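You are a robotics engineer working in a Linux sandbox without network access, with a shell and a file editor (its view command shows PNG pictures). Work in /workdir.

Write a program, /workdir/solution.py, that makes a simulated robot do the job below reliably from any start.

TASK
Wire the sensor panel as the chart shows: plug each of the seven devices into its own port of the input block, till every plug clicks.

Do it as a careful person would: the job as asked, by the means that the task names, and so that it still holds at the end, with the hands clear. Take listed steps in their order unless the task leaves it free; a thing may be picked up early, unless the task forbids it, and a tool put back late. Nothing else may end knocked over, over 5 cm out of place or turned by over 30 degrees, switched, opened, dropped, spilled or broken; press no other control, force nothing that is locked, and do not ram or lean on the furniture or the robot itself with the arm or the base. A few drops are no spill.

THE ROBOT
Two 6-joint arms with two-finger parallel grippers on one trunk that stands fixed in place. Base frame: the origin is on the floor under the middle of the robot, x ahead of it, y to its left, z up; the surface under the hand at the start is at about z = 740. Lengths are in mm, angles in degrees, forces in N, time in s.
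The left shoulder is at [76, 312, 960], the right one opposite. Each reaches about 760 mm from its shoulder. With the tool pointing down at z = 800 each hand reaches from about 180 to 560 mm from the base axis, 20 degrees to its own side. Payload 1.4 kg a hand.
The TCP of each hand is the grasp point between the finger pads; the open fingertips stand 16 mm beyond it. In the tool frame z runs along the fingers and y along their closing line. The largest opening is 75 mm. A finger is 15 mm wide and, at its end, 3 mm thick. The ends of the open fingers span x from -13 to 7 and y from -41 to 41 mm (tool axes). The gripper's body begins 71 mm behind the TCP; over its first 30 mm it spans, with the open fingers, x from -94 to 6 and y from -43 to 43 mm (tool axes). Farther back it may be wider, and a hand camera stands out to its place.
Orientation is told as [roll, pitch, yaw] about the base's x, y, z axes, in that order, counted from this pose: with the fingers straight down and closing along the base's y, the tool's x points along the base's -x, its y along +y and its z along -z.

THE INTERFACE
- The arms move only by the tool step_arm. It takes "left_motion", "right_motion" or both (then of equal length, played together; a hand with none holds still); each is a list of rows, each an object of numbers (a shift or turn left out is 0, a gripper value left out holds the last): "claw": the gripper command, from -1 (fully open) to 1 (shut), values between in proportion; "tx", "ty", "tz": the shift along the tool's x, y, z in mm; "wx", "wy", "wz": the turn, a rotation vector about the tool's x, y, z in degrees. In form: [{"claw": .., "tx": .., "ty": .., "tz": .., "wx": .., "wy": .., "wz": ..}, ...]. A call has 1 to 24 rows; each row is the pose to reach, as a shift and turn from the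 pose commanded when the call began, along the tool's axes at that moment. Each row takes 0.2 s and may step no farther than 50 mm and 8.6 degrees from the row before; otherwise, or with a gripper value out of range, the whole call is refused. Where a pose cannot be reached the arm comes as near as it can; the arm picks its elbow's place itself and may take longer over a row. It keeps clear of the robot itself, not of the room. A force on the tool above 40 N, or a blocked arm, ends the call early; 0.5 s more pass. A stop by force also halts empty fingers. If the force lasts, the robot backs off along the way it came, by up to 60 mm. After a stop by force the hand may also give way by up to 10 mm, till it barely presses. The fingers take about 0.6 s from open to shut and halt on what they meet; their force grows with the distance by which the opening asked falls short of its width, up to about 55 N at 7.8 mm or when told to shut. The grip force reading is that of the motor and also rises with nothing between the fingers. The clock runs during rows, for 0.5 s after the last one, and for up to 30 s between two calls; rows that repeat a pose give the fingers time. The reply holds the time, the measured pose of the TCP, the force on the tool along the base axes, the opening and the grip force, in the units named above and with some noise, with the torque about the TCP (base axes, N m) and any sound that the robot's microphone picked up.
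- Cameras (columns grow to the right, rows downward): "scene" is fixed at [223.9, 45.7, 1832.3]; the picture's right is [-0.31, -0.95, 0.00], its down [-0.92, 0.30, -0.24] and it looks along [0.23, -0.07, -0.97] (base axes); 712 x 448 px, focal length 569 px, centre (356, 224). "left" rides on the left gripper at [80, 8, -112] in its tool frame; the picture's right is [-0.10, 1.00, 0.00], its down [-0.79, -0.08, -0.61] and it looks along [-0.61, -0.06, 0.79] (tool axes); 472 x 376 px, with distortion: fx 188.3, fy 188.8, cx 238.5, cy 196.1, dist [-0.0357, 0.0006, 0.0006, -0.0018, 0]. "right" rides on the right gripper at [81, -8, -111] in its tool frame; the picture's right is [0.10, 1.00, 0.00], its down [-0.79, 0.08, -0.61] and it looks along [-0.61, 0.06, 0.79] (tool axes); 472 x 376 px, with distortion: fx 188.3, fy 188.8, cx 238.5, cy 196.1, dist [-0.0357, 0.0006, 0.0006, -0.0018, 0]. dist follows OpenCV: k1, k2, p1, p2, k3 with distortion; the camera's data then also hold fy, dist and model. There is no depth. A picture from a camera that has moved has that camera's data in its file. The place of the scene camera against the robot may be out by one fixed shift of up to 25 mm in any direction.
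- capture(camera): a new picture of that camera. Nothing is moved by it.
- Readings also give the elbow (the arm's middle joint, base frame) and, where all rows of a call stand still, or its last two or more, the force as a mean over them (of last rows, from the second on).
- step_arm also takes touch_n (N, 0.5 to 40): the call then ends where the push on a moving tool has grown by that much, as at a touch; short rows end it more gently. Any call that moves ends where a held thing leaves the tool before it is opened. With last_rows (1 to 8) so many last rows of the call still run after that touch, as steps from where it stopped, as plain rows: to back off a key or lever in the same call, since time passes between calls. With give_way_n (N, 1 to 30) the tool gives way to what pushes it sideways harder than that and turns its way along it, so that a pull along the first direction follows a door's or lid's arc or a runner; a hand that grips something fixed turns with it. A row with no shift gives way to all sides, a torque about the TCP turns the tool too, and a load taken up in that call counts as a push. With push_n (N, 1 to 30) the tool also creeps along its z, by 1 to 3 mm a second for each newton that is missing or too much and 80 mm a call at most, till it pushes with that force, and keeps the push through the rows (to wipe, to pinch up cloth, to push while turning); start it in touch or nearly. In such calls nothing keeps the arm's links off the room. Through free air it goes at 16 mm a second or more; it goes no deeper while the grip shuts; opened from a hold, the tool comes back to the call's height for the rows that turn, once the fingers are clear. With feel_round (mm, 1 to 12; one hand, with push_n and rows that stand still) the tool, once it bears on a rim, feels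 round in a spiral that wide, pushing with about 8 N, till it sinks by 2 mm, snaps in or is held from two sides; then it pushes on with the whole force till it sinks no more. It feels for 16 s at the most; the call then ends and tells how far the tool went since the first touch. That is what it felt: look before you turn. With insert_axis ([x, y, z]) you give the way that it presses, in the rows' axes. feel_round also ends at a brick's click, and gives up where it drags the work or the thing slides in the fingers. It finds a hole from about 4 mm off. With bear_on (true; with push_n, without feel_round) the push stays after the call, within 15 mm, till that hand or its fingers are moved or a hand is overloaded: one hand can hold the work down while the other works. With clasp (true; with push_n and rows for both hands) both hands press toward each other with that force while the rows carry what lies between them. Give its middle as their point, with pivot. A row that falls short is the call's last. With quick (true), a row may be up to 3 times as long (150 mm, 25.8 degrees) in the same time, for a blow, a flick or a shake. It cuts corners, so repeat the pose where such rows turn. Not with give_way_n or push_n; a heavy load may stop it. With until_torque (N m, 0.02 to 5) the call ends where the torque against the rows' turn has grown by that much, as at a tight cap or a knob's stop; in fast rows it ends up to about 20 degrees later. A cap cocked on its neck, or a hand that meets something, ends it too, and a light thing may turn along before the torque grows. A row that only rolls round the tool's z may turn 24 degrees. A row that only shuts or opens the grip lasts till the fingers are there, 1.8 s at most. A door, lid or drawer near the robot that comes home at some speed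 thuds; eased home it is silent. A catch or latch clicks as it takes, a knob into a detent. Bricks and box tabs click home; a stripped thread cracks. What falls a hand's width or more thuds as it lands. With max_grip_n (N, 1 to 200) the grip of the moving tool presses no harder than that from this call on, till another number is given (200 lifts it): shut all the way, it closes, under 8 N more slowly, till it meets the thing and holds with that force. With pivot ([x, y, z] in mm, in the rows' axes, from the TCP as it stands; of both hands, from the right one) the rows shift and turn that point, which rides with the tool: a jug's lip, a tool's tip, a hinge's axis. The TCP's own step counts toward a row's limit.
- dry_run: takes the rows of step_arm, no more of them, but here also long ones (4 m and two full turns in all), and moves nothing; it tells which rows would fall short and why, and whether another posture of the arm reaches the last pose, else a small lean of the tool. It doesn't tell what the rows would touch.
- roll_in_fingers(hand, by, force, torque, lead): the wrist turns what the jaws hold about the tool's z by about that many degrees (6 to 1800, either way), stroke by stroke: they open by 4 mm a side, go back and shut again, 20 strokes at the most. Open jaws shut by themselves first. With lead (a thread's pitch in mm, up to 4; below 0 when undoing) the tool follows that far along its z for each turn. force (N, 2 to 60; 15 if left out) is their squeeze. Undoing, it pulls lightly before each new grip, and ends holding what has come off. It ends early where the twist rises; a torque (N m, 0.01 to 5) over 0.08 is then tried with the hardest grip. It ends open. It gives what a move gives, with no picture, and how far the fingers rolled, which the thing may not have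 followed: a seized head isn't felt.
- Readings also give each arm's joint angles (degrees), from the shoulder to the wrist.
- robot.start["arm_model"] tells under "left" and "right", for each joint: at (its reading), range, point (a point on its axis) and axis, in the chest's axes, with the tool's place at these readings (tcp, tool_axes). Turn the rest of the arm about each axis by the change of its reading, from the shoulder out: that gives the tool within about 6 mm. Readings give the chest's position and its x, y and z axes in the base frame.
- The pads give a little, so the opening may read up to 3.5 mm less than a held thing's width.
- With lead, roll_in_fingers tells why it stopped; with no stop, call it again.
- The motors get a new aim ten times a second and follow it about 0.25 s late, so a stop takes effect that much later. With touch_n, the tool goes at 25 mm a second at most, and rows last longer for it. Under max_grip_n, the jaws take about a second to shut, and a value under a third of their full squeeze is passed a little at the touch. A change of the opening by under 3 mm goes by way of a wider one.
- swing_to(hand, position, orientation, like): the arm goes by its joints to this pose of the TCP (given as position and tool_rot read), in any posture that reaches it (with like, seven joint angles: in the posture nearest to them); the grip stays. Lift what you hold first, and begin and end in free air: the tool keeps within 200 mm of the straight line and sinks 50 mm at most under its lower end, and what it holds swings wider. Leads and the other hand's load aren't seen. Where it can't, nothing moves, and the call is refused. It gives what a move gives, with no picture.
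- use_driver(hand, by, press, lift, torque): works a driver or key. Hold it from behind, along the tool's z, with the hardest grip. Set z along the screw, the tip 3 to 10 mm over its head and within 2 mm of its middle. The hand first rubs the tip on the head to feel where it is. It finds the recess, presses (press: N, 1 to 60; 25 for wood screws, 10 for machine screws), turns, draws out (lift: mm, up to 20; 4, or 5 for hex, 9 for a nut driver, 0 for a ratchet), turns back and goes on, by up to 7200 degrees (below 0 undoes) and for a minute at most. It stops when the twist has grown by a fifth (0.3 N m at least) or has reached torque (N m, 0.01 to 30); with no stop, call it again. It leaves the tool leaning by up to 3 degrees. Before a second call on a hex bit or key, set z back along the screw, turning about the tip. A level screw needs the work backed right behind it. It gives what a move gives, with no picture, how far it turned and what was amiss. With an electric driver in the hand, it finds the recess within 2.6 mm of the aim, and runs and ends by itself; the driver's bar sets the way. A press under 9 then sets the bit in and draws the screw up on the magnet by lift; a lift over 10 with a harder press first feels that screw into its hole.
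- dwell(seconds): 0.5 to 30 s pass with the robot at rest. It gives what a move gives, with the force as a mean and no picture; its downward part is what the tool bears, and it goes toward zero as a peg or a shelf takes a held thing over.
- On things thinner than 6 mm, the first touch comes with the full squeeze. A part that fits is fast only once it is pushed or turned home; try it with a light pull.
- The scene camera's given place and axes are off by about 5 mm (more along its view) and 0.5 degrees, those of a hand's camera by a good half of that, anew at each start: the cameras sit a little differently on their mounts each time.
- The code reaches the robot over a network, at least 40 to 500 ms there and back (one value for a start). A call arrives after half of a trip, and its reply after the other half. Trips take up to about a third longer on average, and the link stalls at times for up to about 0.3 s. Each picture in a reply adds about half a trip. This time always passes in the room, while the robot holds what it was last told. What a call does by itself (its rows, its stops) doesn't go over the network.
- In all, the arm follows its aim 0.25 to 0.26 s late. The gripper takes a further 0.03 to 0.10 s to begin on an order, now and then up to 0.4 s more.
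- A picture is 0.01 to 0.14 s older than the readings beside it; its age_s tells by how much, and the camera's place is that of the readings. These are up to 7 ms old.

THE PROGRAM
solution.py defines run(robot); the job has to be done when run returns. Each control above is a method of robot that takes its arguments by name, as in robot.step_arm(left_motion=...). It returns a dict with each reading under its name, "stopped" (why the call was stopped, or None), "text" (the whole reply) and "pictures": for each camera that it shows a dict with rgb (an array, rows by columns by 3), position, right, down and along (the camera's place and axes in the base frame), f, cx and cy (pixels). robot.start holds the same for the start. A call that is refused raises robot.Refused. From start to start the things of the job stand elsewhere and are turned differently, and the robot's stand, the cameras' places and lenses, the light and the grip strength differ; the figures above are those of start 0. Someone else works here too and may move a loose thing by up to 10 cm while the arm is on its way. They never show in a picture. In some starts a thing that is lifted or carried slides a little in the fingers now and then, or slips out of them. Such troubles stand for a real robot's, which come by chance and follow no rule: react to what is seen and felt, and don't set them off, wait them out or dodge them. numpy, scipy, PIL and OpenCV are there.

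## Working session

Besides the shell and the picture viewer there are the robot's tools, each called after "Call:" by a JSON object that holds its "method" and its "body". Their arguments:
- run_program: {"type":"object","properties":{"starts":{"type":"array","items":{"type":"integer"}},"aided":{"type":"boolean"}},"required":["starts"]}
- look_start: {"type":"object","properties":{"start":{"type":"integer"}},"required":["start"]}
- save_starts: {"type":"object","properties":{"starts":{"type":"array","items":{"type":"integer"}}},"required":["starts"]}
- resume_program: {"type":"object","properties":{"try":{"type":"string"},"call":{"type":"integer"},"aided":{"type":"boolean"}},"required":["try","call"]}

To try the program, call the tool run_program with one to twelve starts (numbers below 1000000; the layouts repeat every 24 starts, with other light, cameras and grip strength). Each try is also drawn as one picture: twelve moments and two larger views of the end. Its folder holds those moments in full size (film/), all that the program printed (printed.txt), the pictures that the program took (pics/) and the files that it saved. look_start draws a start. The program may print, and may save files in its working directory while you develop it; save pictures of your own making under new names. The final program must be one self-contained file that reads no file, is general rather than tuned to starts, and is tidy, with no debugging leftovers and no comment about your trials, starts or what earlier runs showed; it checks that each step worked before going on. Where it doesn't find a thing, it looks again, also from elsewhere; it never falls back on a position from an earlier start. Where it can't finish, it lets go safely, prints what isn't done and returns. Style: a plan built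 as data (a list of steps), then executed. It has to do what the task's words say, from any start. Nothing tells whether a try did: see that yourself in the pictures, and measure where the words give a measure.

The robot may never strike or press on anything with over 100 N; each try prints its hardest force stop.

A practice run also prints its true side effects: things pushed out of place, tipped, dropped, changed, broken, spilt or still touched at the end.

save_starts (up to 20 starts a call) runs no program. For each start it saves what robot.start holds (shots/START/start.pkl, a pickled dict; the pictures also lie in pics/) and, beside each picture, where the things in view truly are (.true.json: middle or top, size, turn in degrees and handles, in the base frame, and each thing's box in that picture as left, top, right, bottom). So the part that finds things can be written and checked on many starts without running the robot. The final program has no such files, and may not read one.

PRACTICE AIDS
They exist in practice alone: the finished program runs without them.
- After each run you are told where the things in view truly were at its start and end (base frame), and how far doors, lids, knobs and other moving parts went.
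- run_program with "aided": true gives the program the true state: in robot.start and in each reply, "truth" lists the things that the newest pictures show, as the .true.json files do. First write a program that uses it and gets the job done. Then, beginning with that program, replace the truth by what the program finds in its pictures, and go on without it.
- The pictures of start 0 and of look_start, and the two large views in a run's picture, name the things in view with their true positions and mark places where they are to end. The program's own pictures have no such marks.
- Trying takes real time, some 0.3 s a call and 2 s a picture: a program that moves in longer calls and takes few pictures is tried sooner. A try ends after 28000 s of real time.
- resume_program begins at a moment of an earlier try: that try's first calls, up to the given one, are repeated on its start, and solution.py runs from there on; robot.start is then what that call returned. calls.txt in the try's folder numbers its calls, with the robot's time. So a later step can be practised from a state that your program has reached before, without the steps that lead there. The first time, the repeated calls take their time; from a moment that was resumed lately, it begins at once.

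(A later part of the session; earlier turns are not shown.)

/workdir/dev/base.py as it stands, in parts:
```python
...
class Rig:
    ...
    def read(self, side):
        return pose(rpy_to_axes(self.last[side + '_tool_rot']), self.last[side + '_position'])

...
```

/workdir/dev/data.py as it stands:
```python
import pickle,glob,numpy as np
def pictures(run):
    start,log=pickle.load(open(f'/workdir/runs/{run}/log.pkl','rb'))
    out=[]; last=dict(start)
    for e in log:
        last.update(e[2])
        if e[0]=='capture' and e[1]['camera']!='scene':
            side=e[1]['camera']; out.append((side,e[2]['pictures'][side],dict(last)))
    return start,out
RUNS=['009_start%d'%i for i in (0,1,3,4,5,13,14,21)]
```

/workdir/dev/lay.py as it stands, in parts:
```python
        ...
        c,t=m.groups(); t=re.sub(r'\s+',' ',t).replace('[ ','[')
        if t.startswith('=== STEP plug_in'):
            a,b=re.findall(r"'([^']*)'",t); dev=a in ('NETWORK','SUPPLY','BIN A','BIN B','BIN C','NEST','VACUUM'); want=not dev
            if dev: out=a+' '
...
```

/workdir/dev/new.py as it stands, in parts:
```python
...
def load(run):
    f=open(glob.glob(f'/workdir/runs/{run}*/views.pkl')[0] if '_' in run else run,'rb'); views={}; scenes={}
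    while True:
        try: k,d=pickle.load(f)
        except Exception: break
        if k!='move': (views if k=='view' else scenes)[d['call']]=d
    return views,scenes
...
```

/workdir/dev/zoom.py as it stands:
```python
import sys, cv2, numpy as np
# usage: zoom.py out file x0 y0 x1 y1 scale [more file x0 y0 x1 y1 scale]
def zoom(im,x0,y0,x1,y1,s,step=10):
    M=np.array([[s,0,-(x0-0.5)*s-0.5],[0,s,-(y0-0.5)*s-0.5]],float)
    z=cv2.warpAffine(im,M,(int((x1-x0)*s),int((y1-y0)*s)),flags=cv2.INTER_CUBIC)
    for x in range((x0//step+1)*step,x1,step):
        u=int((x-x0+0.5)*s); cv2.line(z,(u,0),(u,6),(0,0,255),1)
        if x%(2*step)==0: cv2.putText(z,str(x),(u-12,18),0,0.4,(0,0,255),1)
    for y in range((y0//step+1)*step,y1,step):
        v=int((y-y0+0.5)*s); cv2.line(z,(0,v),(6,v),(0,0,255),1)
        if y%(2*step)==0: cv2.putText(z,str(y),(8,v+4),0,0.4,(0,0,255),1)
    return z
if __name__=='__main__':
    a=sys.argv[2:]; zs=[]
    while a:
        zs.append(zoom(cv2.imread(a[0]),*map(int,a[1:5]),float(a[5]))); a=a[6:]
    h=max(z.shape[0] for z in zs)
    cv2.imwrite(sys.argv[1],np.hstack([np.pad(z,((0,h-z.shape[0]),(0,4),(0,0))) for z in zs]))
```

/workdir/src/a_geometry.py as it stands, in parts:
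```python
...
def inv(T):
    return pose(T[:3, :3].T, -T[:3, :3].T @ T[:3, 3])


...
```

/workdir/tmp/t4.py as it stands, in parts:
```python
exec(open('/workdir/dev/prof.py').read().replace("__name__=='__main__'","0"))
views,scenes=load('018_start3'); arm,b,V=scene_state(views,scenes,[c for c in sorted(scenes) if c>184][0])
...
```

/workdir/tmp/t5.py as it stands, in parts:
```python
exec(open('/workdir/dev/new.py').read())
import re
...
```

Call:
{"method": "run_program", "body": {"starts": [1,4,5,6,7,8], "aided": true}}

```text
start 1: the program ran to its end; ended at 1808 s after 1010 calls; force stops 0; side effects: none; picture: runs/019_start1/film.png
truly, at the start (base frame, mm): green lead middle [622.0, 382.0, 748.0]; green plug middle [630.0, 297.0, 748.0], turned -158.0 degrees; green plug middle [605.0, 287.0, 748.0], turned 160.0 degrees; yellow lead middle [504.0, 354.0, 743.0]; yellow plug middle [514.0, 257.0, 748.0], turned -1.0 degrees; yellow plug middle [473.0, 264.0, 748.0], turned -6.0 degrees; yellow lead middle [303.0, 200.0, 760.0]; yellow plug middle [343.0, 131.0, 748.0], turned 20.0 degrees; yellow plug middle [303.0, 119.0, 748.0], turned 20.0 degrees; yellow lead middle [358.0, 319.0, 743.0]; yellow plug middle [367.0, 223.0, 748.0], turned -5.0 degrees; yellow plug middle [325.0, 228.0, 748.0], turned -5.0 degrees; black lead middle [590.0, -404.0, 743.0]; black plug middle [608.0, -309.0, 748.0], turned 4.0 degrees; black plug middle [566.0, -310.0, 748.0], turned 4.0 degrees; yellow lead middle [488.0, -337.0, 743.0]
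truly, at the end (base frame, mm): green lead middle [555.0, 70.0, 814.0]; green plug middle [548.0, 113.0, 792.0], turned 78.0 degrees; green plug middle [547.0, 6.0, 792.0], turned 165.0 degrees; yellow lead middle [510.0, 70.0, 837.0]; yellow plug middle [451.0, 113.0, 792.0], turned -170.0 degrees; yellow plug middle [500.0, 6.0, 792.0], turned 126.0 degrees; yellow lead middle [396.0, 161.0, 782.0]; yellow plug middle [404.0, 114.0, 792.0], turned -165.0 degrees; yellow plug middle [372.0, 256.0, 754.0], turned -33.0 degrees; yellow lead middle [467.0, 77.0, 816.0]; yellow plug middle [499.0, 113.0, 792.0], turned 134.0 degrees; yellow plug middle [451.0, 6.0, 792.0], turned -51.0 degrees; black lead middle [550.0, -112.0, 805.0]; black plug middle [547.0, -37.0, 792.0], turned -74.0 degrees; black plug middle [547.0, -143.0, 792.0], turned 53.0 degrees; yellow lead middle [491.0, -320.0, 743.0]
Not done: plug_in 5 BIN C

start 4: the program ran to its end; ended at 1500 s after 832 calls; force stops 1, the hardest at 40 N; side effects: none; picture: runs/019_start4/film.png
truly, at the start (base frame, mm): green lead middle [522.0, 220.0, 743.0]; green plug middle [575.0, 139.0, 748.0], turned 23.0 degrees; green plug middle [535.0, 124.0, 748.0], turned 23.0 degrees; yellow lead middle [450.0, 239.0, 743.0]; yellow plug middle [477.0, 147.0, 748.0], turned 6.0 degrees; yellow plug middle [435.0, 144.0, 748.0], turned 6.0 degrees; yellow lead middle [360.0, 206.0, 743.0]; yellow plug middle [380.0, 111.0, 748.0], turned 1.0 degrees; yellow plug middle [338.0, 112.0, 748.0], turned 1.0 degrees; yellow lead middle [253.0, 223.0, 743.0]; yellow plug middle [271.0, 128.0, 748.0], turned 0.0 degrees; yellow plug middle [229.0, 129.0, 748.0], turned 0.0 degrees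; black lead middle [575.0, -422.0, 743.0]; black plug middle [550.0, -329.0, 748.0], turned 30.0 degrees; black plug middle [513.0, -348.0, 748.0], turned 30.0 degrees; yellow lead middle [441.0, -457.0, 743.0]
truly, at the end (base frame, mm): green lead middle [521.0, 90.0, 776.0]; green plug middle [497.0, 13.0, 792.0], turned -178.0 degrees; green plug middle [498.0, 234.0, 748.0], turned 20.0 degrees; yellow lead middle [463.0, -31.0, 830.0]; yellow plug middle [402.0, 14.0, 792.0], turned -170.0 degrees; yellow plug middle [449.0, -94.0, 792.0], turned 130.0 degrees; yellow lead middle [439.0, -24.0, 834.0]; yellow plug middle [449.0, 12.0, 792.0], turned 125.0 degrees; yellow plug middle [402.0, -94.0, 792.0], turned 126.0 degrees; yellow lead middle [303.0, 329.0, 752.0]; yellow plug middle [283.0, 238.0, 752.0], turned -147.0 degrees; yellow plug middle [324.0, 286.0, 749.0], turned -120.0 degrees; black lead middle [500.0, -210.0, 806.0]; black plug middle [497.0, -136.0, 792.0], turned -65.0 degrees; black plug middle [497.0, -243.0, 792.0], turned 40.0 degrees; yellow lead middle [433.0, -420.0, 743.0]
Not done: plug_in NET NETWORK
Not done: plug_in BIN C 5
Not done: plug_in 5 BIN C

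start 5: the program ran to its end; ended at 1593 s after 838 calls; force stops 1, the hardest at 42 N; side effects: none; picture: runs/019_start5/film.png
truly, at the start (base frame, mm): green lead middle [621.0, 361.0, 743.0]; green plug middle [631.0, 265.0, 748.0], turned -4.0 degrees; green plug middle [590.0, 269.0, 748.0], turned -4.0 degrees; yellow lead middle [476.0, 293.0, 743.0]; yellow plug middle [514.0, 204.0, 748.0], turned 13.0 degrees; yellow plug middle [473.0, 197.0, 748.0], turned 13.0 degrees; yellow lead middle [407.0, 327.0, 743.0]; yellow plug middle [428.0, 233.0, 748.0], turned 2.0 degrees; yellow plug middle [386.0, 233.0, 748.0], turned 2.0 degrees; yellow lead middle [345.0, 191.0, 743.0]; yellow plug middle [352.0, 95.0, 748.0], turned -6.0 degrees; yellow plug middle [310.0, 101.0, 748.0], turned -6.0 degrees; black lead middle [543.0, -357.0, 744.0]; black plug middle [610.0, -290.0, 748.0], turned -31.0 degrees; black plug middle [576.0, -265.0, 748.0], turned -29.0 degrees; yellow lead middle [490.0, -357.0, 745.0]
truly, at the end (base frame, mm): green lead middle [402.0, 32.0, 775.0]; green plug middle [350.0, 118.0, 748.0], turned 38.0 degrees; green plug middle [351.0, 84.0, 752.0], turned -135.0 degrees; yellow lead middle [510.0, 64.0, 831.0]; yellow plug middle [451.0, 113.0, 792.0], turned -170.0 degrees; yellow plug middle [499.0, 6.0, 792.0], turned 134.0 degrees; yellow lead middle [473.0, 82.0, 825.0]; yellow plug middle [499.0, 113.0, 792.0], turned 137.0 degrees; yellow plug middle [451.0, 6.0, 792.0], turned 78.0 degrees; yellow lead middle [449.0, 171.0, 780.0]; yellow plug middle [474.0, 289.0, 748.0], turned -55.0 degrees; yellow plug middle [403.0, 113.0, 793.0], turned -171.0 degrees; black lead middle [549.0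, -108.0, 808.0]; black plug middle [547.0, -143.0, 792.0], turned 50.0 degrees; black plug middle [548.0, -36.0, 792.0], turned 117.0 degrees; yellow lead middle [372.0, -150.0, 757.0]
Not done: plug_in NET NETWORK
Not done: plug_in 5 BIN C

start 6: the program ran to its end; ended at 942 s after 522 calls; force stops 1, the hardest at 40 N; side effects: none; picture: runs/019_start6/film.png
truly, at the start (base frame, mm): green lead middle [565.0, 366.0, 743.0]; green plug middle [614.0, 283.0, 748.0], turned 20.0 degrees; green plug middle [574.0, 270.0, 748.0], turned 20.0 degrees; yellow lead middle [492.0, 335.0, 743.0]; yellow plug middle [511.0, 240.0, 748.0], turned 1.0 degrees; yellow plug middle [469.0, 241.0, 748.0], turned 1.0 degrees; yellow lead middle [403.0, 326.0, 743.0]; yellow plug middle [428.0, 233.0, 748.0], turned 5.0 degrees; yellow plug middle [386.0, 231.0, 748.0], turned 5.0 degrees; yellow lead middle [301.0, 280.0, 743.0]; yellow plug middle [335.0, 190.0, 748.0], turned 11.0 degrees; yellow plug middle [294.0, 184.0, 748.0], turned 11.0 degrees; black lead middle [602.0, -372.0, 743.0]; black plug middle [645.0, -285.0, 748.0], turned -12.0 degrees; black plug middle [604.0, -275.0, 748.0], turned -12.0 degrees; yellow lead middle [484.0, -330.0, 743.0]
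truly, at the end (base frame, mm): green lead middle [554.0, 79.0, 816.0]; green plug middle [547.0, 113.0, 792.0], turned 176.0 degrees; green plug middle [547.0, 7.0, 792.0], turned 99.0 degrees; yellow lead middle [511.0, 69.0, 835.0]; yellow plug middle [451.0, 113.0, 792.0], turned -171.0 degrees; yellow plug middle [500.0, 6.0, 792.0], turned -178.0 degrees; yellow lead middle [436.0, 68.0, 847.0]; yellow plug middle [403.0, 113.0, 792.0], turned -169.0 degrees; yellow plug middle [404.0, 6.0, 792.0], turned 142.0 degrees; yellow lead middle [469.0, 84.0, 816.0]; yellow plug middle [499.0, 113.0, 792.0], turned 135.0 degrees; yellow plug middle [451.0, 6.0, 792.0], turned 132.0 degrees; black lead middle [519.0, -183.0, 780.0]; black plug middle [380.0, -218.0, 748.0], turned -74.0 degrees; black plug middle [547.0, -143.0, 792.0], turned 43.0 degrees; yellow lead middle [470.0, -325.0, 743.0]
Not done: plug_in 24 V SUPPLY

start 7: the program ran to its end; ended at 1439 s after 817 calls; force stops 0; side effects: sp plug bin c a on the floor; sp plug bin c b on the floor; picture: runs/019_start7/film.png
truly, at the start (base frame, mm): green lead middle [586.0, 391.0, 743.0]; green plug middle [627.0, 304.0, 748.0], turned 17.0 degrees; green plug middle [587.0, 293.0, 748.0], turned 13.0 degrees; yellow lead middle [518.0, 362.0, 743.0]; yellow plug middle [539.0, 267.0, 748.0], turned 3.0 degrees; yellow plug middle [497.0, 268.0, 748.0], turned 1.0 degrees; yellow lead middle [416.0, 406.0, 743.0]; yellow plug middle [433.0, 311.0, 748.0], turned 0.0 degrees; yellow plug middle [391.0, 313.0, 748.0], turned 0.0 degrees; yellow lead middle [293.0, 322.0, 743.0]; yellow plug middle [323.0, 230.0, 748.0], turned 7.0 degrees; yellow plug middle [281.0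, 226.0, 748.0], turned 7.0 degrees; black lead middle [559.0, -253.0, 743.0]; black plug middle [628.0, -185.0, 748.0], turned -31.0 degrees; black plug middle [592.0, -163.0, 748.0], turned -31.0 degrees; yellow lead middle [491.0, -334.0, 743.0]
truly, at the end (base frame, mm): green lead middle [560.0, 135.0, 827.0]; green plug middle [547.0, 163.0, 792.0], turned -177.0 degrees; green plug middle [548.0, 56.0, 792.0], turned 125.0 degrees; yellow lead middle [502.0, 205.0, 794.0]; yellow plug middle [499.0, 163.0, 792.0], turned 141.0 degrees; yellow plug middle [453.0, 327.0, 749.0], turned -2.0 degrees; yellow lead middle [493.0, 103.0, 805.0]; yellow plug middle [452.0, 164.0, 792.0], turned -169.0 degrees; yellow plug middle [499.0, 56.0, 792.0], turned -161.0 degrees; yellow lead middle [287.0, 418.0, 3.0]; yellow plug middle [282.0, 529.0, 8.0], turned 151.0 degrees; black lead middle [547.0, -60.0, 805.0]; black plug middle [548.0, -93.0, 792.0], turned 36.0 degrees; black plug middle [546.0, 13.0, 792.0], turned 142.0 degrees; yellow lead middle [510.0, -314.0, 743.0]; yellow plug middle [512.0, -206.0, 748.0], turned 7.0 degrees
Not done: plug_in 3 BIN A
Not done: plug_in BIN C 5
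Not done: plug_in 5 BIN C

start 8: the program ran to its end; ended at 1257 s after 708 calls; force stops 0; side effects: none; picture: runs/019_start8/film.png
truly, at the start (base frame, mm): green lead middle [623.0, 395.0, 743.0]; green plug middle [638.0, 300.0, 748.0], turned -1.0 degrees; green plug middle [596.0, 303.0, 748.0], turned -1.0 degrees; yellow lead middle [545.0, 370.0, 743.0]; yellow plug middle [541.0, 274.0, 748.0], turned -13.0 degrees; yellow plug middle [500.0, 284.0, 748.0], turned -13.0 degrees; yellow lead middle [306.0, 270.0, 743.0]; yellow plug middle [353.0, 185.0, 748.0], turned 18.0 degrees; yellow plug middle [313.0, 173.0, 748.0], turned 18.0 degrees; yellow lead middle [292.0, 384.0, 743.0]; yellow plug middle [348.0, 304.0, 748.0], turned 24.0 degrees; yellow plug middle [309.0, 289.0, 748.0], turned 21.0 degrees; black lead middle [689.0, -315.0, 743.0]; black plug middle [668.0, -221.0, 748.0], turned 27.0 degrees; black plug middle [630.0, -238.0, 748.0], turned 27.0 degrees; yellow lead middle [491.0, -307.0, 743.0]
truly, at the end (base frame, mm): green lead middle [578.0, 120.0, 829.0]; green plug middle [548.0, 57.0, 792.0], turned 56.0 degrees; green plug middle [547.0, 163.0, 792.0], turned -172.0 degrees; yellow lead middle [469.0, 73.0, 834.0]; yellow plug middle [451.0, 162.0, 792.0], turned -169.0 degrees; yellow plug middle [499.0, 56.0, 792.0], turned 127.0 degrees; yellow lead middle [470.0, 133.0, 821.0]; yellow plug middle [499.0, 163.0, 792.0], turned 147.0 degrees; yellow plug middle [451.0, 56.0, 792.0], turned 79.0 degrees; yellow lead middle [416.0, 136.0, 829.0]; yellow plug middle [403.0, 163.0, 792.0], turned -178.0 degrees; yellow plug middle [403.0, 57.0, 793.0], turned 131.0 degrees; black lead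 middle [531.0, -143.0, 787.0]; black plug middle [548.0, -93.0, 792.0], turned 27.0 degrees; black plug middle [408.0, -208.0, 749.0], turned 137.0 degrees; yellow lead middle [476.0, -271.0, 743.0]
Not done: plug_in 24 V SUPPLY
```

```bash
cd /workdir; python3 dev/sum.py 019 | cut -c1-230
```

```text
== 019_start1
NETWORK g [85 18 0 32 33] #35 z44 !! a finger stands on something
NETWORK g [125 0 -22 32 33] #53 z-1 b35 d1 s-2 l125 h14/-5/-0.10 !! the plug lies awkwardly
NETWORK g [105 18 0 32 33] #75 z0 b34 d-3 s0 l115 h14/-2/0.13 !! the plug lies awkwardly
NETWORK g [63 0 -10 24] #99 z0 b29 d2 s0 l62 h14/-1/0.27 h14/-0/0.20 y-35 #115(5,4,2)(1,2,2)pp^2 (6,1,-0)(6,1,0)(-9,-1,-3)(7,-0,-0)!! the plug does not click
NETWORK g [59 0 0 32] #198 z2 b29 d0 s6 l58 h14/2/0.31 h15/-1/0.20 y-30 #213(1,1,-3)C^1 OK
NET g [58 8 -10 32] #240 z-0 b32 d2 s-0 l58 h14/0/0.26 h14/-1/0.23 y-25 #251(1,0,-3)C^1 OK
SUPPLY g [59 0 -10 32] #280 z1 b34 d1 s-0 l59 h14/-1/0.58 h14/2/0.27 y20 #296(-0,0,-4)C^0 OK
24 V g [63 -16 28 32] #325 z3 b33 d-4 s-1 l63 h14/4/0.59 h14/-0/0.51 y25 #336(-0,-1,-3)C^1 OK
BIN B g [59 0 -10 32] #363 z1 b34 d1 s0 l59 h14/-1/0.46 h14/-1/0.38 y-20 #379(-0,1,-5)C^0 OK
1 g [63 -8 28 32] #406 z1 b33 d-0 s-3 l63 h14/3/0.38 h14/-1/0.38 y-20 #417(4,0,-2)(4,0,-1)ppC^1 OK
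BIN A g [59 0 0 32] #456 z0 b30 d2 s-1 l59 h14/2/0.44 h14/-1/0.32 y-75 #470(-1,0,-4)C^1 OK
3 g [53 -8 0 32] #499 z0 b32 d1 s4 l52 h15/1/0.30 h15/-12/0.26 y-20 #510(-3,2,-0)ppp^9 (-2,2,-3)ppp^12 (0,1,-4)ppp^9 (1,1,-6)ppp^7 (-8,2,-7)ppp^9 (4,-1,-6)ppp^7 !! the plug does not click
3 g [63 0 0 32] #636 z1 b34 d2 s-2 l63 h14/1/0.31 h14/-1/0.34 y-20 #644(-1,-0,-5)C^1 OK
BIN C g [85 0 0 24 68] #669 z-0 b70 d1 s4 l85 !! the plug lies awkwardly
BIN C g [85 0 0 24 68] #691 z-0 b69 d3 s1 l80 !! the plug lies awkwardly
BIN C g [63 0 10 24] #715 z0 b34 d2 s4 l64 h14/1/0.55 h14/-0/0.33 y-20 #729(-2,0,-5)ppC^1 OK
5 g [56 -16 20 32] #765 z11 !! a finger stands on something
5 g [85 0 0 32 33] #784 z-1 b33 d3 s-1 l85 h14/0/0.33 !! the plug lies awkwardly
5 g [85 0 0 32 33] #808 z-1 b32 d3 s1 l85 h14/-0/0.30 !! the plug lies awkwardly
5 g [63 -8 -28 32] #833 z1 b32 d-1 s-1 l63 h14/4/0.37 h14/-1/0.35 y-20 #842(5,0,-1)(3,-4,2)(6,0,-2)(5,0,-1)(-8,2,-4)ppp^1 (13,1,1)!! the plug does not click
5 g [60 16 10 32] #927 z2 b34 d-2 s3 l60 h14/1/0.32 h14/-0/0.35 y-20 #936(7,-1,-2)(1,-2,-0)ppp^9 (4,-0,-1)(4,-0,-0)(2,-3,2)ppp^1 (11,-0,-3)!! the plug does not click
== 019_start4
NETWORK g [59 0 -10 32] #41 z1 b34 d1 s2 l59 h14/1/0.36 h14/-2/0.24 y-30 #53(4,-2,-1)(-4,1,-4)C^1 OK
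NET g [57 8 -20 32] #92 z1 b28 d0 s5 l55 h14/-0/0.32 h14/-2/0.23 y-20 #102(-2,1,-5)ppp^2 (-4,-0,-5)ppp^18 (0,-1,-5)ppp^18 (-0,0,-6)ppp^18 (-9,-1,-10)p^12 (2,-2,-13)ppp^15 !! the plug does not click
NET !! no plug can be taken
NET g [53 8 28 32] #256 z21 !! a finger stands on something
NET g [105 0 0 32 33] #279 z3 b36 d0 s-6 l91 h14/-0/0.32 !! the plug lies awkwardly
SUPPLY g [63 -8 -20 32] #303 z0 b34 d-0 s-2 l63 h14/5/0.53 h14/0/0.57 y20 #313(-1,0,-2)pC^1 OK
24 V g [59 0 0 32] #344 z1 b33 d1 s2 l58 h14/-0/0.58 h14/-1/0.48 y25 #355(1,1,-5)C^2 OK
BIN B g [59 0 0 32] #384 z2 b34 d-0 s2 l58 h14/0/0.48 h14/-1/0.41 y-20 #397(-1,0,-4)C^1 OK
1 g [63 0 -10 32] #427 z2 b31 d0 s0 l63 h14/2/0.36 h14/-1/0.36 y-20 #438(1,-6,-1)(-2,-3,-1)ppp^16 (1,0,-3)C^1 OK
BIN A g [63 0 -10 32] #490 z5 b31 d-3 s4 l61 h15/0/0.41 h15/-1/0.31 y-65 #504(2,3,1)ppC^0 OK
3 g [57 8 -28 32] #535 z1 b33 d2 s2 l58 h14/6/0.39 h14/-2/0.38 y-20 #543(3,-3,1)(0,-3,1)ppp^1 (-0,1,-7)C^1 OK
BIN C g [59 0 0 32] #600 z2 b33 d-1 s0 l55 h14/0/0.49 h0/-1/0.18 !! the plug is not in the fingers
BIN C g [63 -16 10 32] #629 z2 b28 d-6 s6 l61 h17/-3/0.42 h17/-1/0.35 y-20 #643(-2,-1,-1)ppp^10 (-2,-2,-3)ppp^8 (2,1,-4)ppp^8 (2,-1,-6)ppp^7 (-7,-1,-8)ppp^0 (5,-2,-7)ppp^7 !! the plug does not click
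BIN C g [85 0 0 32 33] #771 z1 b31 d1 s1 l98 h14/-0/0.29 !! the plug lies awkwardly
BIN C g [55 0 -10 32] !! the way to the plug is blocked
BIN C g [59 0 0 32] #811 z3 b34 d-1 s2 l57 h14/0/0.51 !! the way to the socket is blocked
== 019_start5
NETWORK g [63 8 20 32] #38 z-1 b33 d1 s2 l63 h14/-0/0.42 h14/-1/0.24 y-65 #49(1,1,-2)ppp^16 (-1,6,0)(6,5,0)(-1,-0,-3)pC^1 OK
NET g [65 18 0 24 68] #112 z-2 b66 d4 s-0 l43 !! the cable is not in the fingers
NET g [65 18 0 24 68] #134 z1 b64 d-2 s0 l72 !! the plug lies awkwardly
NET g [65 18 0 24 89] #155 z-0 b88 d3 s1 l55 !! the plug lies awkwardly
NET g [65 18 0 24 68] #177 z1 b66 d-1 s-0 l65 !! the plug lies awkwardly
NET g [65 18 0 24 68] #200 z1 b67 d-0 s2 l65 !! the plug lies awkwardly
SUPPLY g [59 0 0 32] #223 z-1 b32 d3 s2 l58 h14/1/0.54 h14/0/0.41 y20 #235(-3,-0,-6)C^1 OK
24 V g [85 -18 0 24 68] #262 z-1 b68 d4 s1 l85 !! the plug lies awkwardly
24 V g [48 0 0 32] #287 z-4 b25 d2 s2 l46 h15/1/0.39 h15/-2/0.47 y20 #297(4,2,1)(-0,1,1)ppp^1 (7,-0,-1)(7,0,-0)(-9,1,-3)ppp^12 (7,0,-1)!! the plug does not click
24 V g [48 0 0 32] #384 z-1 b33 d5 s-1 l48 h14/1/0.50 h14/0/0.51 y20 #394(1,0,-3)C^1 OK
BIN B g [59 0 0 32] #421 z2 b32 d0 s0 l59 h14/0/0.45 h14/-1/0.37 y-20 #436(2,-1,-6)C^0 OK
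1 g [85 0 0 32 33] #464 z-1 b32 d3 s-2 l85 h14/0/0.35 !! the plug lies awkwardly
1 g [63 0 0 32] #488 z1 b32 d1 s0 l63 h14/0/0.34 h14/-1/0.36 y-15 #497(0,-0,-6)C^0 OK
BIN A g [59 0 0 32] #522 z2 b32 d0 s3 l59 h14/0/0.44 h14/-1/0.31 y-75 #538(-0,0,-4)C^0 OK
3 g [56 8 -10 32] #566 z-0 b31 d2 s-1 l56 h14/1/0.37 h14/-0/0.29 y-20 #575(-0,0,-5)C^0 OK
BIN C g [59 8 10 32] #603 z4 b45 d-4 s8 l56 h0/-13/0.20 !! the plug is not in the fingers
BIN C !! no plug can be taken
BIN C g [63 16 -28 32] #636 z3 b32 d-4 s3 l62 h14/3/0.45 h14/-2/0.34 y-20 #649(6,-1,-2)(6,-1,-0)(8,-1,-2)(8,-1,-1)(-4,2,-4)ppp^3 (16,-1,0)!! the plug does not click
BIN C g [56 0 0 32] #724 z-0 b34 d3 s-1 l56 h14/0/0.35 h14/-0/0.30 y-20 #737(2,-1,-4)ppC^-0 OK
5 g [85 0 0 32 33] #768 z-0 b31 d3 s0 l85 h15/-1/0.37 !! the plug lies awkwardly
5 !! no plug can be taken
5 g [59 0 0 32] #822 z8 !! a finger stands on something
5 !! no plug can be taken
== 019_start6
NETWORK g [59 0 10 32] #38 z-0 b33 d3 s-2 l59 h14/-1/0.27 h14/-0/0.22 y-35 #52(-3,-1,-6)C^2 OK
NET g [50 0 0 32] #81 z1 b28 d-1 s5 l48 h15/1/0.28 h15/-1/0.21 y-20 #92(-1,1,-4)C^2 OK
SUPPLY g [59 -8 -10 32] #116 z1 b35 d-2 s2 l59 h15/-1/0.50 h14/-1/0.38 y20 #129(0,-0,-3)C^1 OK
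24 V g [85 0 0 32 33] #154 z-1 b33 d3 s2 l75 h14/3/0.43 !! the plug lies awkwardly
24 V g [85 -18 0 32 33] #176 z1 b32 d-3 s-0 l85 h14/1/0.54 !! the plug lies awkwardly
24 V g [105 -18 0 32 33] #200 z2 b33 d-5 s1 l105 h21/6/-0.05 !! the plug is not in the fingers
24 V g [105 18 0 24 33] #222 z1 b34 d-3 s3 l106 h14/2/0.36 !! the plug lies awkwardly
24 V g [85 -18 0 32 33] #243 z1 b34 d-3 s-2 l85 h14/0/0.52 !! the plug lies awkwardly
BIN B g [59 0 0 32] #269 z2 b33 d-0 s-1 l59 h14/0/0.48 h14/-1/0.32 y-20 #282(0,0,-6)C^1 OK
1 g [63 0 -20 32] #313 z9 !! a finger stands on something
1 g [63 -8 20 32] #335 z1 b36 d-1 s-3 l63 h14/4/0.57 h14/-0/0.43 y-20 #346(2,1,-3)C^1 OK
BIN A g [59 0 0 32] #373 z1 b32 d1 s-2 l58 h14/0/0.46 h14/-1/0.26 y-75 #389(-1,0,-3)C^1 OK
3 g [59 0 10 32] #418 z4 b32 d-1 s2 l58 h14/2/0.34 h14/-1/0.33 y-20 #429(-0,0,-5)C^1 OK
BIN C g [59 0 0 24] #455 z2 b32 d0 s2 l59 h14/0/0.51 h14/-1/0.35 y-20 #471(-1,0,-6)C^0 OK
5 g [63 0 20 32] #500 z1 b36 d2 s-4 l63 h14/2/0.53 h14/-0/0.37 y-20 #511(0,1,-5)C^0 OK
== 019_start7
NETWORK g [59 0 10 32] #38 z-0 b34 d3 s1 l59 h14/2/0.38 h14/-0/0.28 y-30 #52(-3,1,-5)C^2 OK
NET g [85 0 0 32 33] #79 z1 b32 d2 s0 l74 h14/-0/0.37 !! the plug lies awkwardly
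NET g [60 0 10 24] #103 z-1 b33 d3 s-1 l60 h14/0/0.26 h14/-0/0.24 y-25 #114(-2,1,-3)C^2 OK
SUPPLY g [59 -8 20 32] #142 z-1 b34 d1 s-3 l59 h14/3/0.60 h14/1/0.55 y20 #156(-1,1,-4)C^1 OK
24 V g [50 0 0 32] #185 z1 b26 d-2 s-1 l47 h15/-1/0.37 h15/-1/0.58 y20 #196(3,2,0)(0,2,0)ppp^17 (0,-1,-3)C^2 OK
BIN B g [59 0 0 32] #251 z2 b35 d1 s2 l58 h14/1/0.51 h14/-1/0.41 y-20 #265(-0,0,-6)C^1 OK
1 g [63 0 20 32] #292 z1 b32 d1 s-1 l63 h14/1/0.49 h14/-1/0.33 y-20 #303(2,-3,-0)ppp^8 (-6,-1,-3)ppp^8 (1,0,-9)ppp^17 (-3,0,-11)ppp^18 (-8,-2,-9)ppp^16 (4,-0,-9)ppp^14 !! the plug does not click
1 g [61 8 0 32] #430 z4 b36 d-2 s-1 l61 h14/0/0.42 h14/-0/0.41 y-20 #438(0,0,-4)C^1 OK
BIN A g [59 0 0 24] #468 z2 b36 d0 s3 l59 h14/-0/0.55 h14/-1/0.39 y-70 #482(-0,0,-3)C^0 OK
3 g [56 -8 28 32] #510 z-2 b31 d4 s0 l56 h14/4/0.35 h14/-3/0.31 y-20 #521(2,0,-0)ppp^1 (-3,-2,-7)ppp^5 (2,1,-9)ppp^5 (0,1,-10)ppp^7 (-8,-1,-9)ppp^5 (8,-1,-6)ppp^6 !! the plug does not click
3 g [85 0 0 32 33] #645 z1 b36 d2 s2 l85 h14/0/0.44 !! the plug lies awkwardly
3 g [85 0 0 32 33] #670 z0 b35 d2 s1 l85 h14/-0/0.34 !! the plug lies awkwardly
3 g [85 0 0 32 33] #695 z1 b35 d2 s1 l85 h14/-0/0.33 !! the plug lies awkwardly
3 g [85 0 0 32 33] #721 z1 b35 d2 s4 l85 h14/-0/0.34 !! the plug lies awkwardly
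BIN C g [85 0 0 24 68] #745 z1 b70 d-4 s-1 l89 !! the plug lies awkwardly
BIN C !! no plug can be taken
BIN C g [125 0 0 24 68] #779 z2 b80 d1 s-3 l123 !! the cable is not in the fingers
BIN C !! no plug can be taken
BIN C g [125 -18 0 24 68] #812 z-2 b74 d4 s1 l125 !! the cable is not in the fingers
== 019_start8
NETWORK g [59 8 10 32] #42 z0 b34 d-1 s-0 l59 h14/-1/0.47 h14/-1/0.36 y-30 #55(-2,0,-5)C^1 OK
NET g [60 16 -28 32] #84 z11 !! a finger stands on something
NET g [85 0 0 32 33] #103 z-1 b33 d3 s1 l82 h15/1/0.39 !! the plug lies awkwardly
NET g [63 -8 10 32] #130 z2 b32 d-3 s0 l63 h14/1/0.49 h14/-1/0.29 y40 #141(-1,2,1)ppp^12 (-8,0,1)(2,0,0)ppC^1 OK
SUPPLY g [105 -18 0 32 33] #196 z1 b35 d-4 s1 l105 h14/1/0.38 !! the plug lies awkwardly
SUPPLY g [63 -16 -10 32] #222 z-0 b33 d0 s-7 l63 h14/4/0.55 h14/2/0.47 y20 #239(-5,-2,-5)C^1 OK
24 V g [60 -16 28 32] #268 z6 b30 d-6 s-1 l59 h14/5/0.58 h14/7/0.26 y25 #279(-4,2,-13)ppp^15 (-9,2,-13)ppp^18 (-3,1,-16)ppp^1 (-6,-0,-15)ppp^1 (-10,-0,-13)(3,-0,-13)ppp^19 !! the plug does not click
24 V g [85 0 0 32 33] #393 z-2 b31 d4 s1 l100 h14/11/0.42 !! the plug lies awkwardly
24 V g [85 0 0 32 33] #417 z2 b33 d1 s-1 l85 h14/-0/0.52 !! the plug lies awkwardly
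24 V g [125 0 22 32 33] #442 z1 b28 d-1 s-0 l125 h14/1/0.11 !! the plug lies awkwardly
24 V g [85 0 0 32 33] #467 z2 b32 d1 s0 l85 h14/1/0.56 !! the plug lies awkwardly
BIN B g [59 0 10 32] #494 z1 b34 d1 s-2 l58 h15/2/0.54 h14/-1/0.36 y-20 #503(-1,0,-6)C^0 OK
1 g [63 0 0 24] #531 z1 b31 d1 s1 l63 h14/2/0.40 h14/-1/0.39 y-20 #540(0,0,-4)C^-0 OK
BIN A g [63 0 0 32] #566 z0 b34 d2 s-2 l63 h14/-0/0.49 h14/-1/0.32 y-65 #582(-1,0,-5)C^0 OK
3 g [59 0 0 32] #609 z1 b35 d2 s-0 l59 h14/2/0.46 h14/-1/0.37 y-20 #620(-1,0,-6)C^0 OK
BIN C g [59 -8 10 24] #645 z2 b35 d-1 s0 l59 h14/0/0.56 h14/-0/0.45 y-20 #658(-0,1,-5)pC^0 OK
5 g [63 0 10 32] #687 z1 b32 d1 s-0 l63 h14/0/0.51 h14/-1/0.34 y-20 #697(-1,1,-5)C^0 OK
```

```bash
cd /workdir; cat > dev/tru.py <<'EOF'
exec(open('/workdir/dev/new.py').read())
import re
def rows(run):
    views,scenes=load(run); o=inv(next(iter(scenes.values()))['arm']['base'])[:3,3]
    O=np.array([round((o[0]-25)/50)*50+25.3, round((o[1]+15)/50)*50-15,740]); step=''
    for l in open(f'/workdir/runs/{run}/trace.txt'):
        if '=== STEP plug_in' in l: step=re.findall(r"'([^']*)'",l)[0]
        if 'TRUTH' in l:
            c=int(l.split()[0][1:]); name,side,mine,axis,ty,centre,tilt,yaw,ft=eval(l[l.index('TRUTH')+6:])
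            mine,axis,ty=map(np.array,(mine,axis,ty)); e=np.array(centre)-O-mine; deep=np.cross(ty,axis)*-1
            yield dict(c=c,step=step,name=name,e=np.array([e@deep,e@ty,e@axis]),tilt=tilt,mytilt=math.degrees(math.acos(axis[2])),centre=np.array(centre)-O,mine=mine,axis=axis,ty=ty,deep=deep,yaw=yaw)
if __name__=='__main__':
  for run in sys.argv[1].split(','):
    line=''; n=0
    for r in rows(run):
        if r['name']=='lying':
            if n>1: print(line)
            line=f"{run[-2:]} {r['step']} #{r['c']}"; n=0
        if r['name']=='before' : n+=2
        if n<=2 and r['name'] in ('lying','hold','before','lowered'):
            line+=f" {r['name'][:2]}[{r['e'][0]:.0f},{r['e'][1]:.0f},{r['e'][2]:.0f}|{r['tilt']-r['mytilt']:.0f}]".replace('-0','0')
    if n>1: print(line)
EOF
python3 dev/tru.py 019_start1,019_start4,019_start5,019_start6,019_start7,019_start8
```

```text
t1 NETWORK #99 ly[-3,-2,1|15] ho[-3,0,3|16] ho[-1,0,2|-164] be[-1,0,2|-164] lo[-1,-1,2|-163] ho[-1,-2,3|-163]
t1 NETWORK #198 ly[0,5,0|0] ho[-1,1,0|6] ho[1,0,0|-175] be[0,0,0|-175] lo[1,-1,-1|-177]
t1 NET #240 ly[-1,-2,-1|-15] ho[-1,0,0|-18] ho[-1,-1,0|-173] be[0,0,-1|-177] lo[-1,-1,-1|-179]
t1 SUPPLY #280 ly[0,-4,0|1] ho[0,0,2|3] ho[1,0,-1|-177] be[0,2,-2|-178] lo[0,0,-2|-179]
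t1 24 V #325 ly[0,3,-2|-6] ho[1,1,-1|-13] ho[1,1,-1|-177] be[1,1,-2|-178] lo[0,1,-1|-178]
t1 BIN B #363 ly[0,-1,0|1] ho[0,1,0|1] ho[0,1,0|-179] be[1,-1,0|-179] lo[1,-1,0|-180]
t1 1 #406 ly[-2,-1,0|6] ho[-1,-1,0|-1] ho[0,-1,1|-171] be[0,0,1|-172] lo[-1,0,0|-174] ho[-1,-1,1|-173]
t1 BIN A #456 ly[0,-1,-1|1] ho[0,0,-1|1] ho[1,0,-1|-178] be[0,0,0|-178] lo[1,-1,0|-179]
t1 3 #499 ly[2,6,-7|6] ho[0,0,-7|6] ho[0,0,4|-150] be[1,-1,4|-151] lo[0,0,4|-152] ho[1,-1,5|-144]
t1 3 #636 ly[0,-2,-1|1] ho[1,0,-1|1] ho[2,-1,0|-177] be[1,-1,-1|-178] lo[1,0,-1|-179]
t1 BIN C #715 ly[-1,5,2|-5] ho[-1,0,-1|-2] ho[0,0,0|-177] be[0,1,-2|-177] lo[0,0,-1|-176]
t1 5 #833 ly[-2,-3,1|13] ho[-2,0,0|18] ho[-1,-1,2|-169] be[-1,-1,1|-170] lo[-1,0,1|-170] ho[-1,0,1|-172]
t1 5 #927 ly[-1,4,-2|-9] ho[5,0,0|-10] ho[5,0,0|-175] be[6,0,0|-175] lo[5,0,-1|-171] ho[5,0,0|-174]
t4 NETWORK #41 ly[0,0,1|1] ho[3,1,1|1] ho[3,-1,1|-179] be[2,-2,1|-179] lo[4,-1,-1|-175] ho[1,1,0|-175]
t4 NET #92 ly[-1,3,0|-18] ho[-9,-1,1|-21] ho[-9,-1,2|-170] be[-8,-1,0|-171] lo[-9,-1,0|-171] ho[-9,-1,3|-166]
t4 SUPPLY #303 ly[0,-4,0|4] ho[2,0,-1|4] ho[2,0,-2|-179] be[1,0,-3|-179] lo[3,-1,-2|-177]
t4 24 V #344 ly[0,2,-1|1] ho[0,0,-1|1] ho[0,-1,1|-177] be[-1,-1,-1|-178] lo[0,-1,0|-179]
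t4 BIN B #384 ly[0,2,1|1] ho[1,0,0|2] ho[0,0,1|-179] be[0,0,0|-179] lo[1,-1,0|-180]
t4 1 #427 ly[0,-1,-1|1] ho[1,0,-3|0] ho[1,0,-1|-179] be[0,-1,-2|-179] lo[1,0,-2|-179] ho[0,-1,0|-180]
t4 BIN A #490 ly[-1,3,0|7] ho[-4,0,0|9] ho[-3,-1,1|-173] be[-4,-2,0|-173] lo[-3,0,1|-171]
t4 3 #535 ly[2,-1,-2|-14] ho[0,1,-3|-15] ho[-1,0,1|-168] be[0,0,1|-168] lo[0,-1,2|-170] ho[-1,-1,1|-169]
t4 BIN C #629 ly[-3,7,3|9] ho[-4,-1,1|10] ho[-4,0,3|-164] be[-4,0,2|-164] lo[-4,0,2|-165] ho[-4,-2,3|-157]
t5 NETWORK #38 ly[0,5,2|4] ho[3,0,0|5] ho[5,-1,-1|-179] be[6,-1,-2|-179] lo[5,0,-1|-178] ho[4,-1,0|-172]
t5 SUPPLY #223 ly[0,0,0|1] ho[1,0,-1|1] ho[2,0,0|-179] be[3,0,-1|-178] lo[3,0,-1|-179]
t5 24 V #287 ly[-2,2,1|-49] ho[-1,0,-1|-44] ho[0,0,2|-165] be[-1,0,1|-166] lo[-1,0,2|-167] ho[-1,-1,2|-166]
t5 24 V #384 ly[-1,-1,1|-83] ho[-1,0,-1|-84] ho[0,0,-1|-176] be[0,1,-1|-176] lo[0,0,0|-178]
t5 BIN B #421 ly[0,1,1|1] ho[0,0,0|1] ho[-1,0,0|-178] be[1,2,0|-179] lo[-1,1,0|-179]
t5 1 #488 ly[0,0,-2|1] ho[0,-1,-1|0] ho[0,0,-1|-178] be[1,0,1|-179] lo[0,0,-2|-180]
t5 BIN A #522 ly[0,3,0|1] ho[0,0,0|1] ho[1,-1,-1|-178] be[2,-1,-1|-178] lo[1,-1,0|-179]
t5 3 #566 ly[0,-3,-1|-23] ho[-1,-1,-1|-22] ho[-1,0,0|-179] be[1,0,0|-179] lo[-1,-1,-1|-178]
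t5 BIN C #636 ly[0,0,-1|-7] ho[-2,0,0|-6] ho[-2,0,1|-169] be[-1,1,1|-169] lo[-3,1,1|-169] ho[-2,0,1|-171]
t5 BIN C #724 ly[2,0,0|-5] ho[2,0,0|-5] ho[1,1,0|-172] be[2,0,0|-172] lo[1,1,0|-174]
t6 NETWORK #38 ly[0,-1,2|1] ho[2,0,0|3] ho[2,-1,0|-179] be[3,1,0|-179] lo[3,1,0|-179]
t6 NET #81 ly[0,5,-1|-36] ho[-3,0,-1|-41] ho[-1,0,0|-177] be[-1,-1,-1|-176] lo[-2,0,-2|-175]
t6 SUPPLY #116 ly[0,-1,-1|2] ho[1,-1,0|3] ho[-1,-1,0|-180] be[-1,0,0|-180] lo[0,0,0|-179]
t6 BIN B #269 ly[0,-1,-1|1] ho[0,0,0|1] ho[0,0,0|-178] be[1,0,-1|-179] lo[0,0,0|-179]
t6 1 #335 ly[0,-1,-2|-2] ho[-1,-2,-1|-5] ho[0,-2,0|-176] be[0,-1,-1|-176] lo[-1,-1,0|-177]
t6 BIN A #373 ly[0,-1,0|1] ho[0,0,-1|3] ho[1,-1,0|-178] be[3,0,0|-178] lo[1,-1,-1|-179]
t6 3 #418 ly[0,3,-2|0] ho[0,-1,-1|0] ho[0,0,0|-178] be[1,-1,-1|-179] lo[0,-1,0|-180]
t6 BIN C #455 ly[0,2,-1|1] ho[-1,0,-1|0] ho[1,0,0|-178] be[2,-1,0|-178] lo[0,0,0|-179]
t6 5 #500 ly[-1,-3,0|5] ho[1,-1,-1|2] ho[1,0,0|-177] be[1,-1,-1|-177] lo[1,-1,-1|-179]
t7 NETWORK #38 ly[0,1,0|1] ho[2,2,0|1] ho[3,0,0|-177] be[3,0,-1|-178] lo[4,0,1|-178]
t7 NET #103 ly[1,1,0|-4] ho[2,0,1|-5] ho[3,0,1|-175] be[3,-2,0|-177] lo[3,-1,1|-177]
t7 SUPPLY #142 ly[0,-1,-1|-2] ho[1,0,0|0] ho[2,0,-1|-175] be[1,0,0|-175] lo[3,0,-1|-177]
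t7 24 V #185 ly[0,-2,0|-34] ho[-2,0,0|-34] ho[-1,0,0|-179] be[-1,1,1|-178] lo[-1,0,1|-177] ho[-1,0,1|-178]
t7 BIN B #251 ly[0,1,0|1] ho[1,0,0|0] ho[1,0,0|-179] be[0,-2,-1|-178] lo[0,0,0|-179]
t7 1 #292 ly[0,1,0|2] ho[0,0,1|2] ho[2,-1,0|-177] be[2,-2,-1|-178] lo[2,0,0|-176] ho[-1,-1,2|-165]
t7 1 #430 ly[1,-2,0|-3] ho[-1,0,1|-5] ho[0,0,0|-176] be[1,-1,1|-177] lo[1,0,0|-178]
t7 BIN A #468 ly[0,3,1|1] ho[0,0,0|2] ho[1,-1,0|-178] be[2,-2,0|-178] lo[1,-1,0|-178]
t7 3 #510 ly[3,3,0|-12] ho[2,0,0|-19] ho[4,-1,2|-165] be[3,-2,2|-166] lo[4,-1,2|-168] ho[-1,-1,5|-150]
t8 NETWORK #42 ly[0,0,-1|2] ho[1,0,1|3] ho[2,0,0|-179] be[2,-1,0|-179] lo[2,-1,0|-179]
t8 NET #130 ly[0,1,0|-1] ho[-3,-1,-1|-2] ho[-2,0,1|-176] be[-4,2,1|-177] lo[-2,-1,1|-179] ho[-3,0,0|-177]
t8 SUPPLY #222 ly[2,-5,1|1] ho[6,0,0|4] ho[14,1,0|-178] be[6,-1,-2|-177] lo[6,1,-2|-176]
t8 24 V #268 ly[0,2,0|-13] ho[-1,1,0|-14] ho[-4,1,-7|-131] be[-5,1,-7|-136] lo[-4,-1,-7|-136] ho[-6,0,-11|-117]
t8 BIN B #494 ly[0,-1,0|1] ho[0,0,-1|1] ho[1,0,-1|-178] be[1,0,0|-178] lo[1,-1,0|-179]
t8 1 #531 ly[0,2,0|1] ho[0,-1,-1|0] ho[1,-1,-1|-178] be[1,0,0|-179] lo[0,0,0|-180]
t8 BIN A #566 ly[0,-2,0|1] ho[2,0,-1|1] ho[1,0,0|-178] be[3,-2,-1|-178] lo[3,0,0|-178]
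t8 3 #609 ly[-1,1,0|2] ho[1,-1,0|1] ho[1,-1,0|-177] be[2,-2,-2|-178] lo[1,0,-1|-180]
t8 BIN C #645 ly[0,1,1|0] ho[-1,0,0|-1] ho[1,0,0|-178] be[1,0,0|-178] lo[0,-1,0|-179]
t8 5 #687 ly[0,1,0|1] ho[1,-1,0|0] ho[0,-1,0|-178] be[0,0,0|-179] lo[1,-1,-1|-179]
```

```bash
cd /workdir; ls; wc -l src/*; ls dev; ls tries 2>/dev/null | tail -30
```

```text
build.py
dev
pics
runs
shots
solution.py
src
start0
tmp
   10 src/0_head.py
    5 src/1_job_data.py
   98 src/a_geometry.py
  149 src/b_view.py
   91 src/c_panel.py
   52 src/d_hand.py
  209 src/e_plugs.py
   42 src/f_chain.py
  226 src/g_arm.py
   91 src/h_bench.py
  199 src/i_planning.py
  332 src/j_actions.py
 1504 total
arm.py
base.py
cam0.py
crop.py
data.py
devtools.py
exp1.py
exp2.py
exp3.py
exp4.py
exp5.py
exp6.py
exp7.py
exp8.py
kin.py
lay.py
lib.py
new.py
ov.py
prof.py
sheet.py
show.py
sum.py
tr.sh
tru.py
vis.py
x1.py
x2.py
x3.py
zoom.py
```

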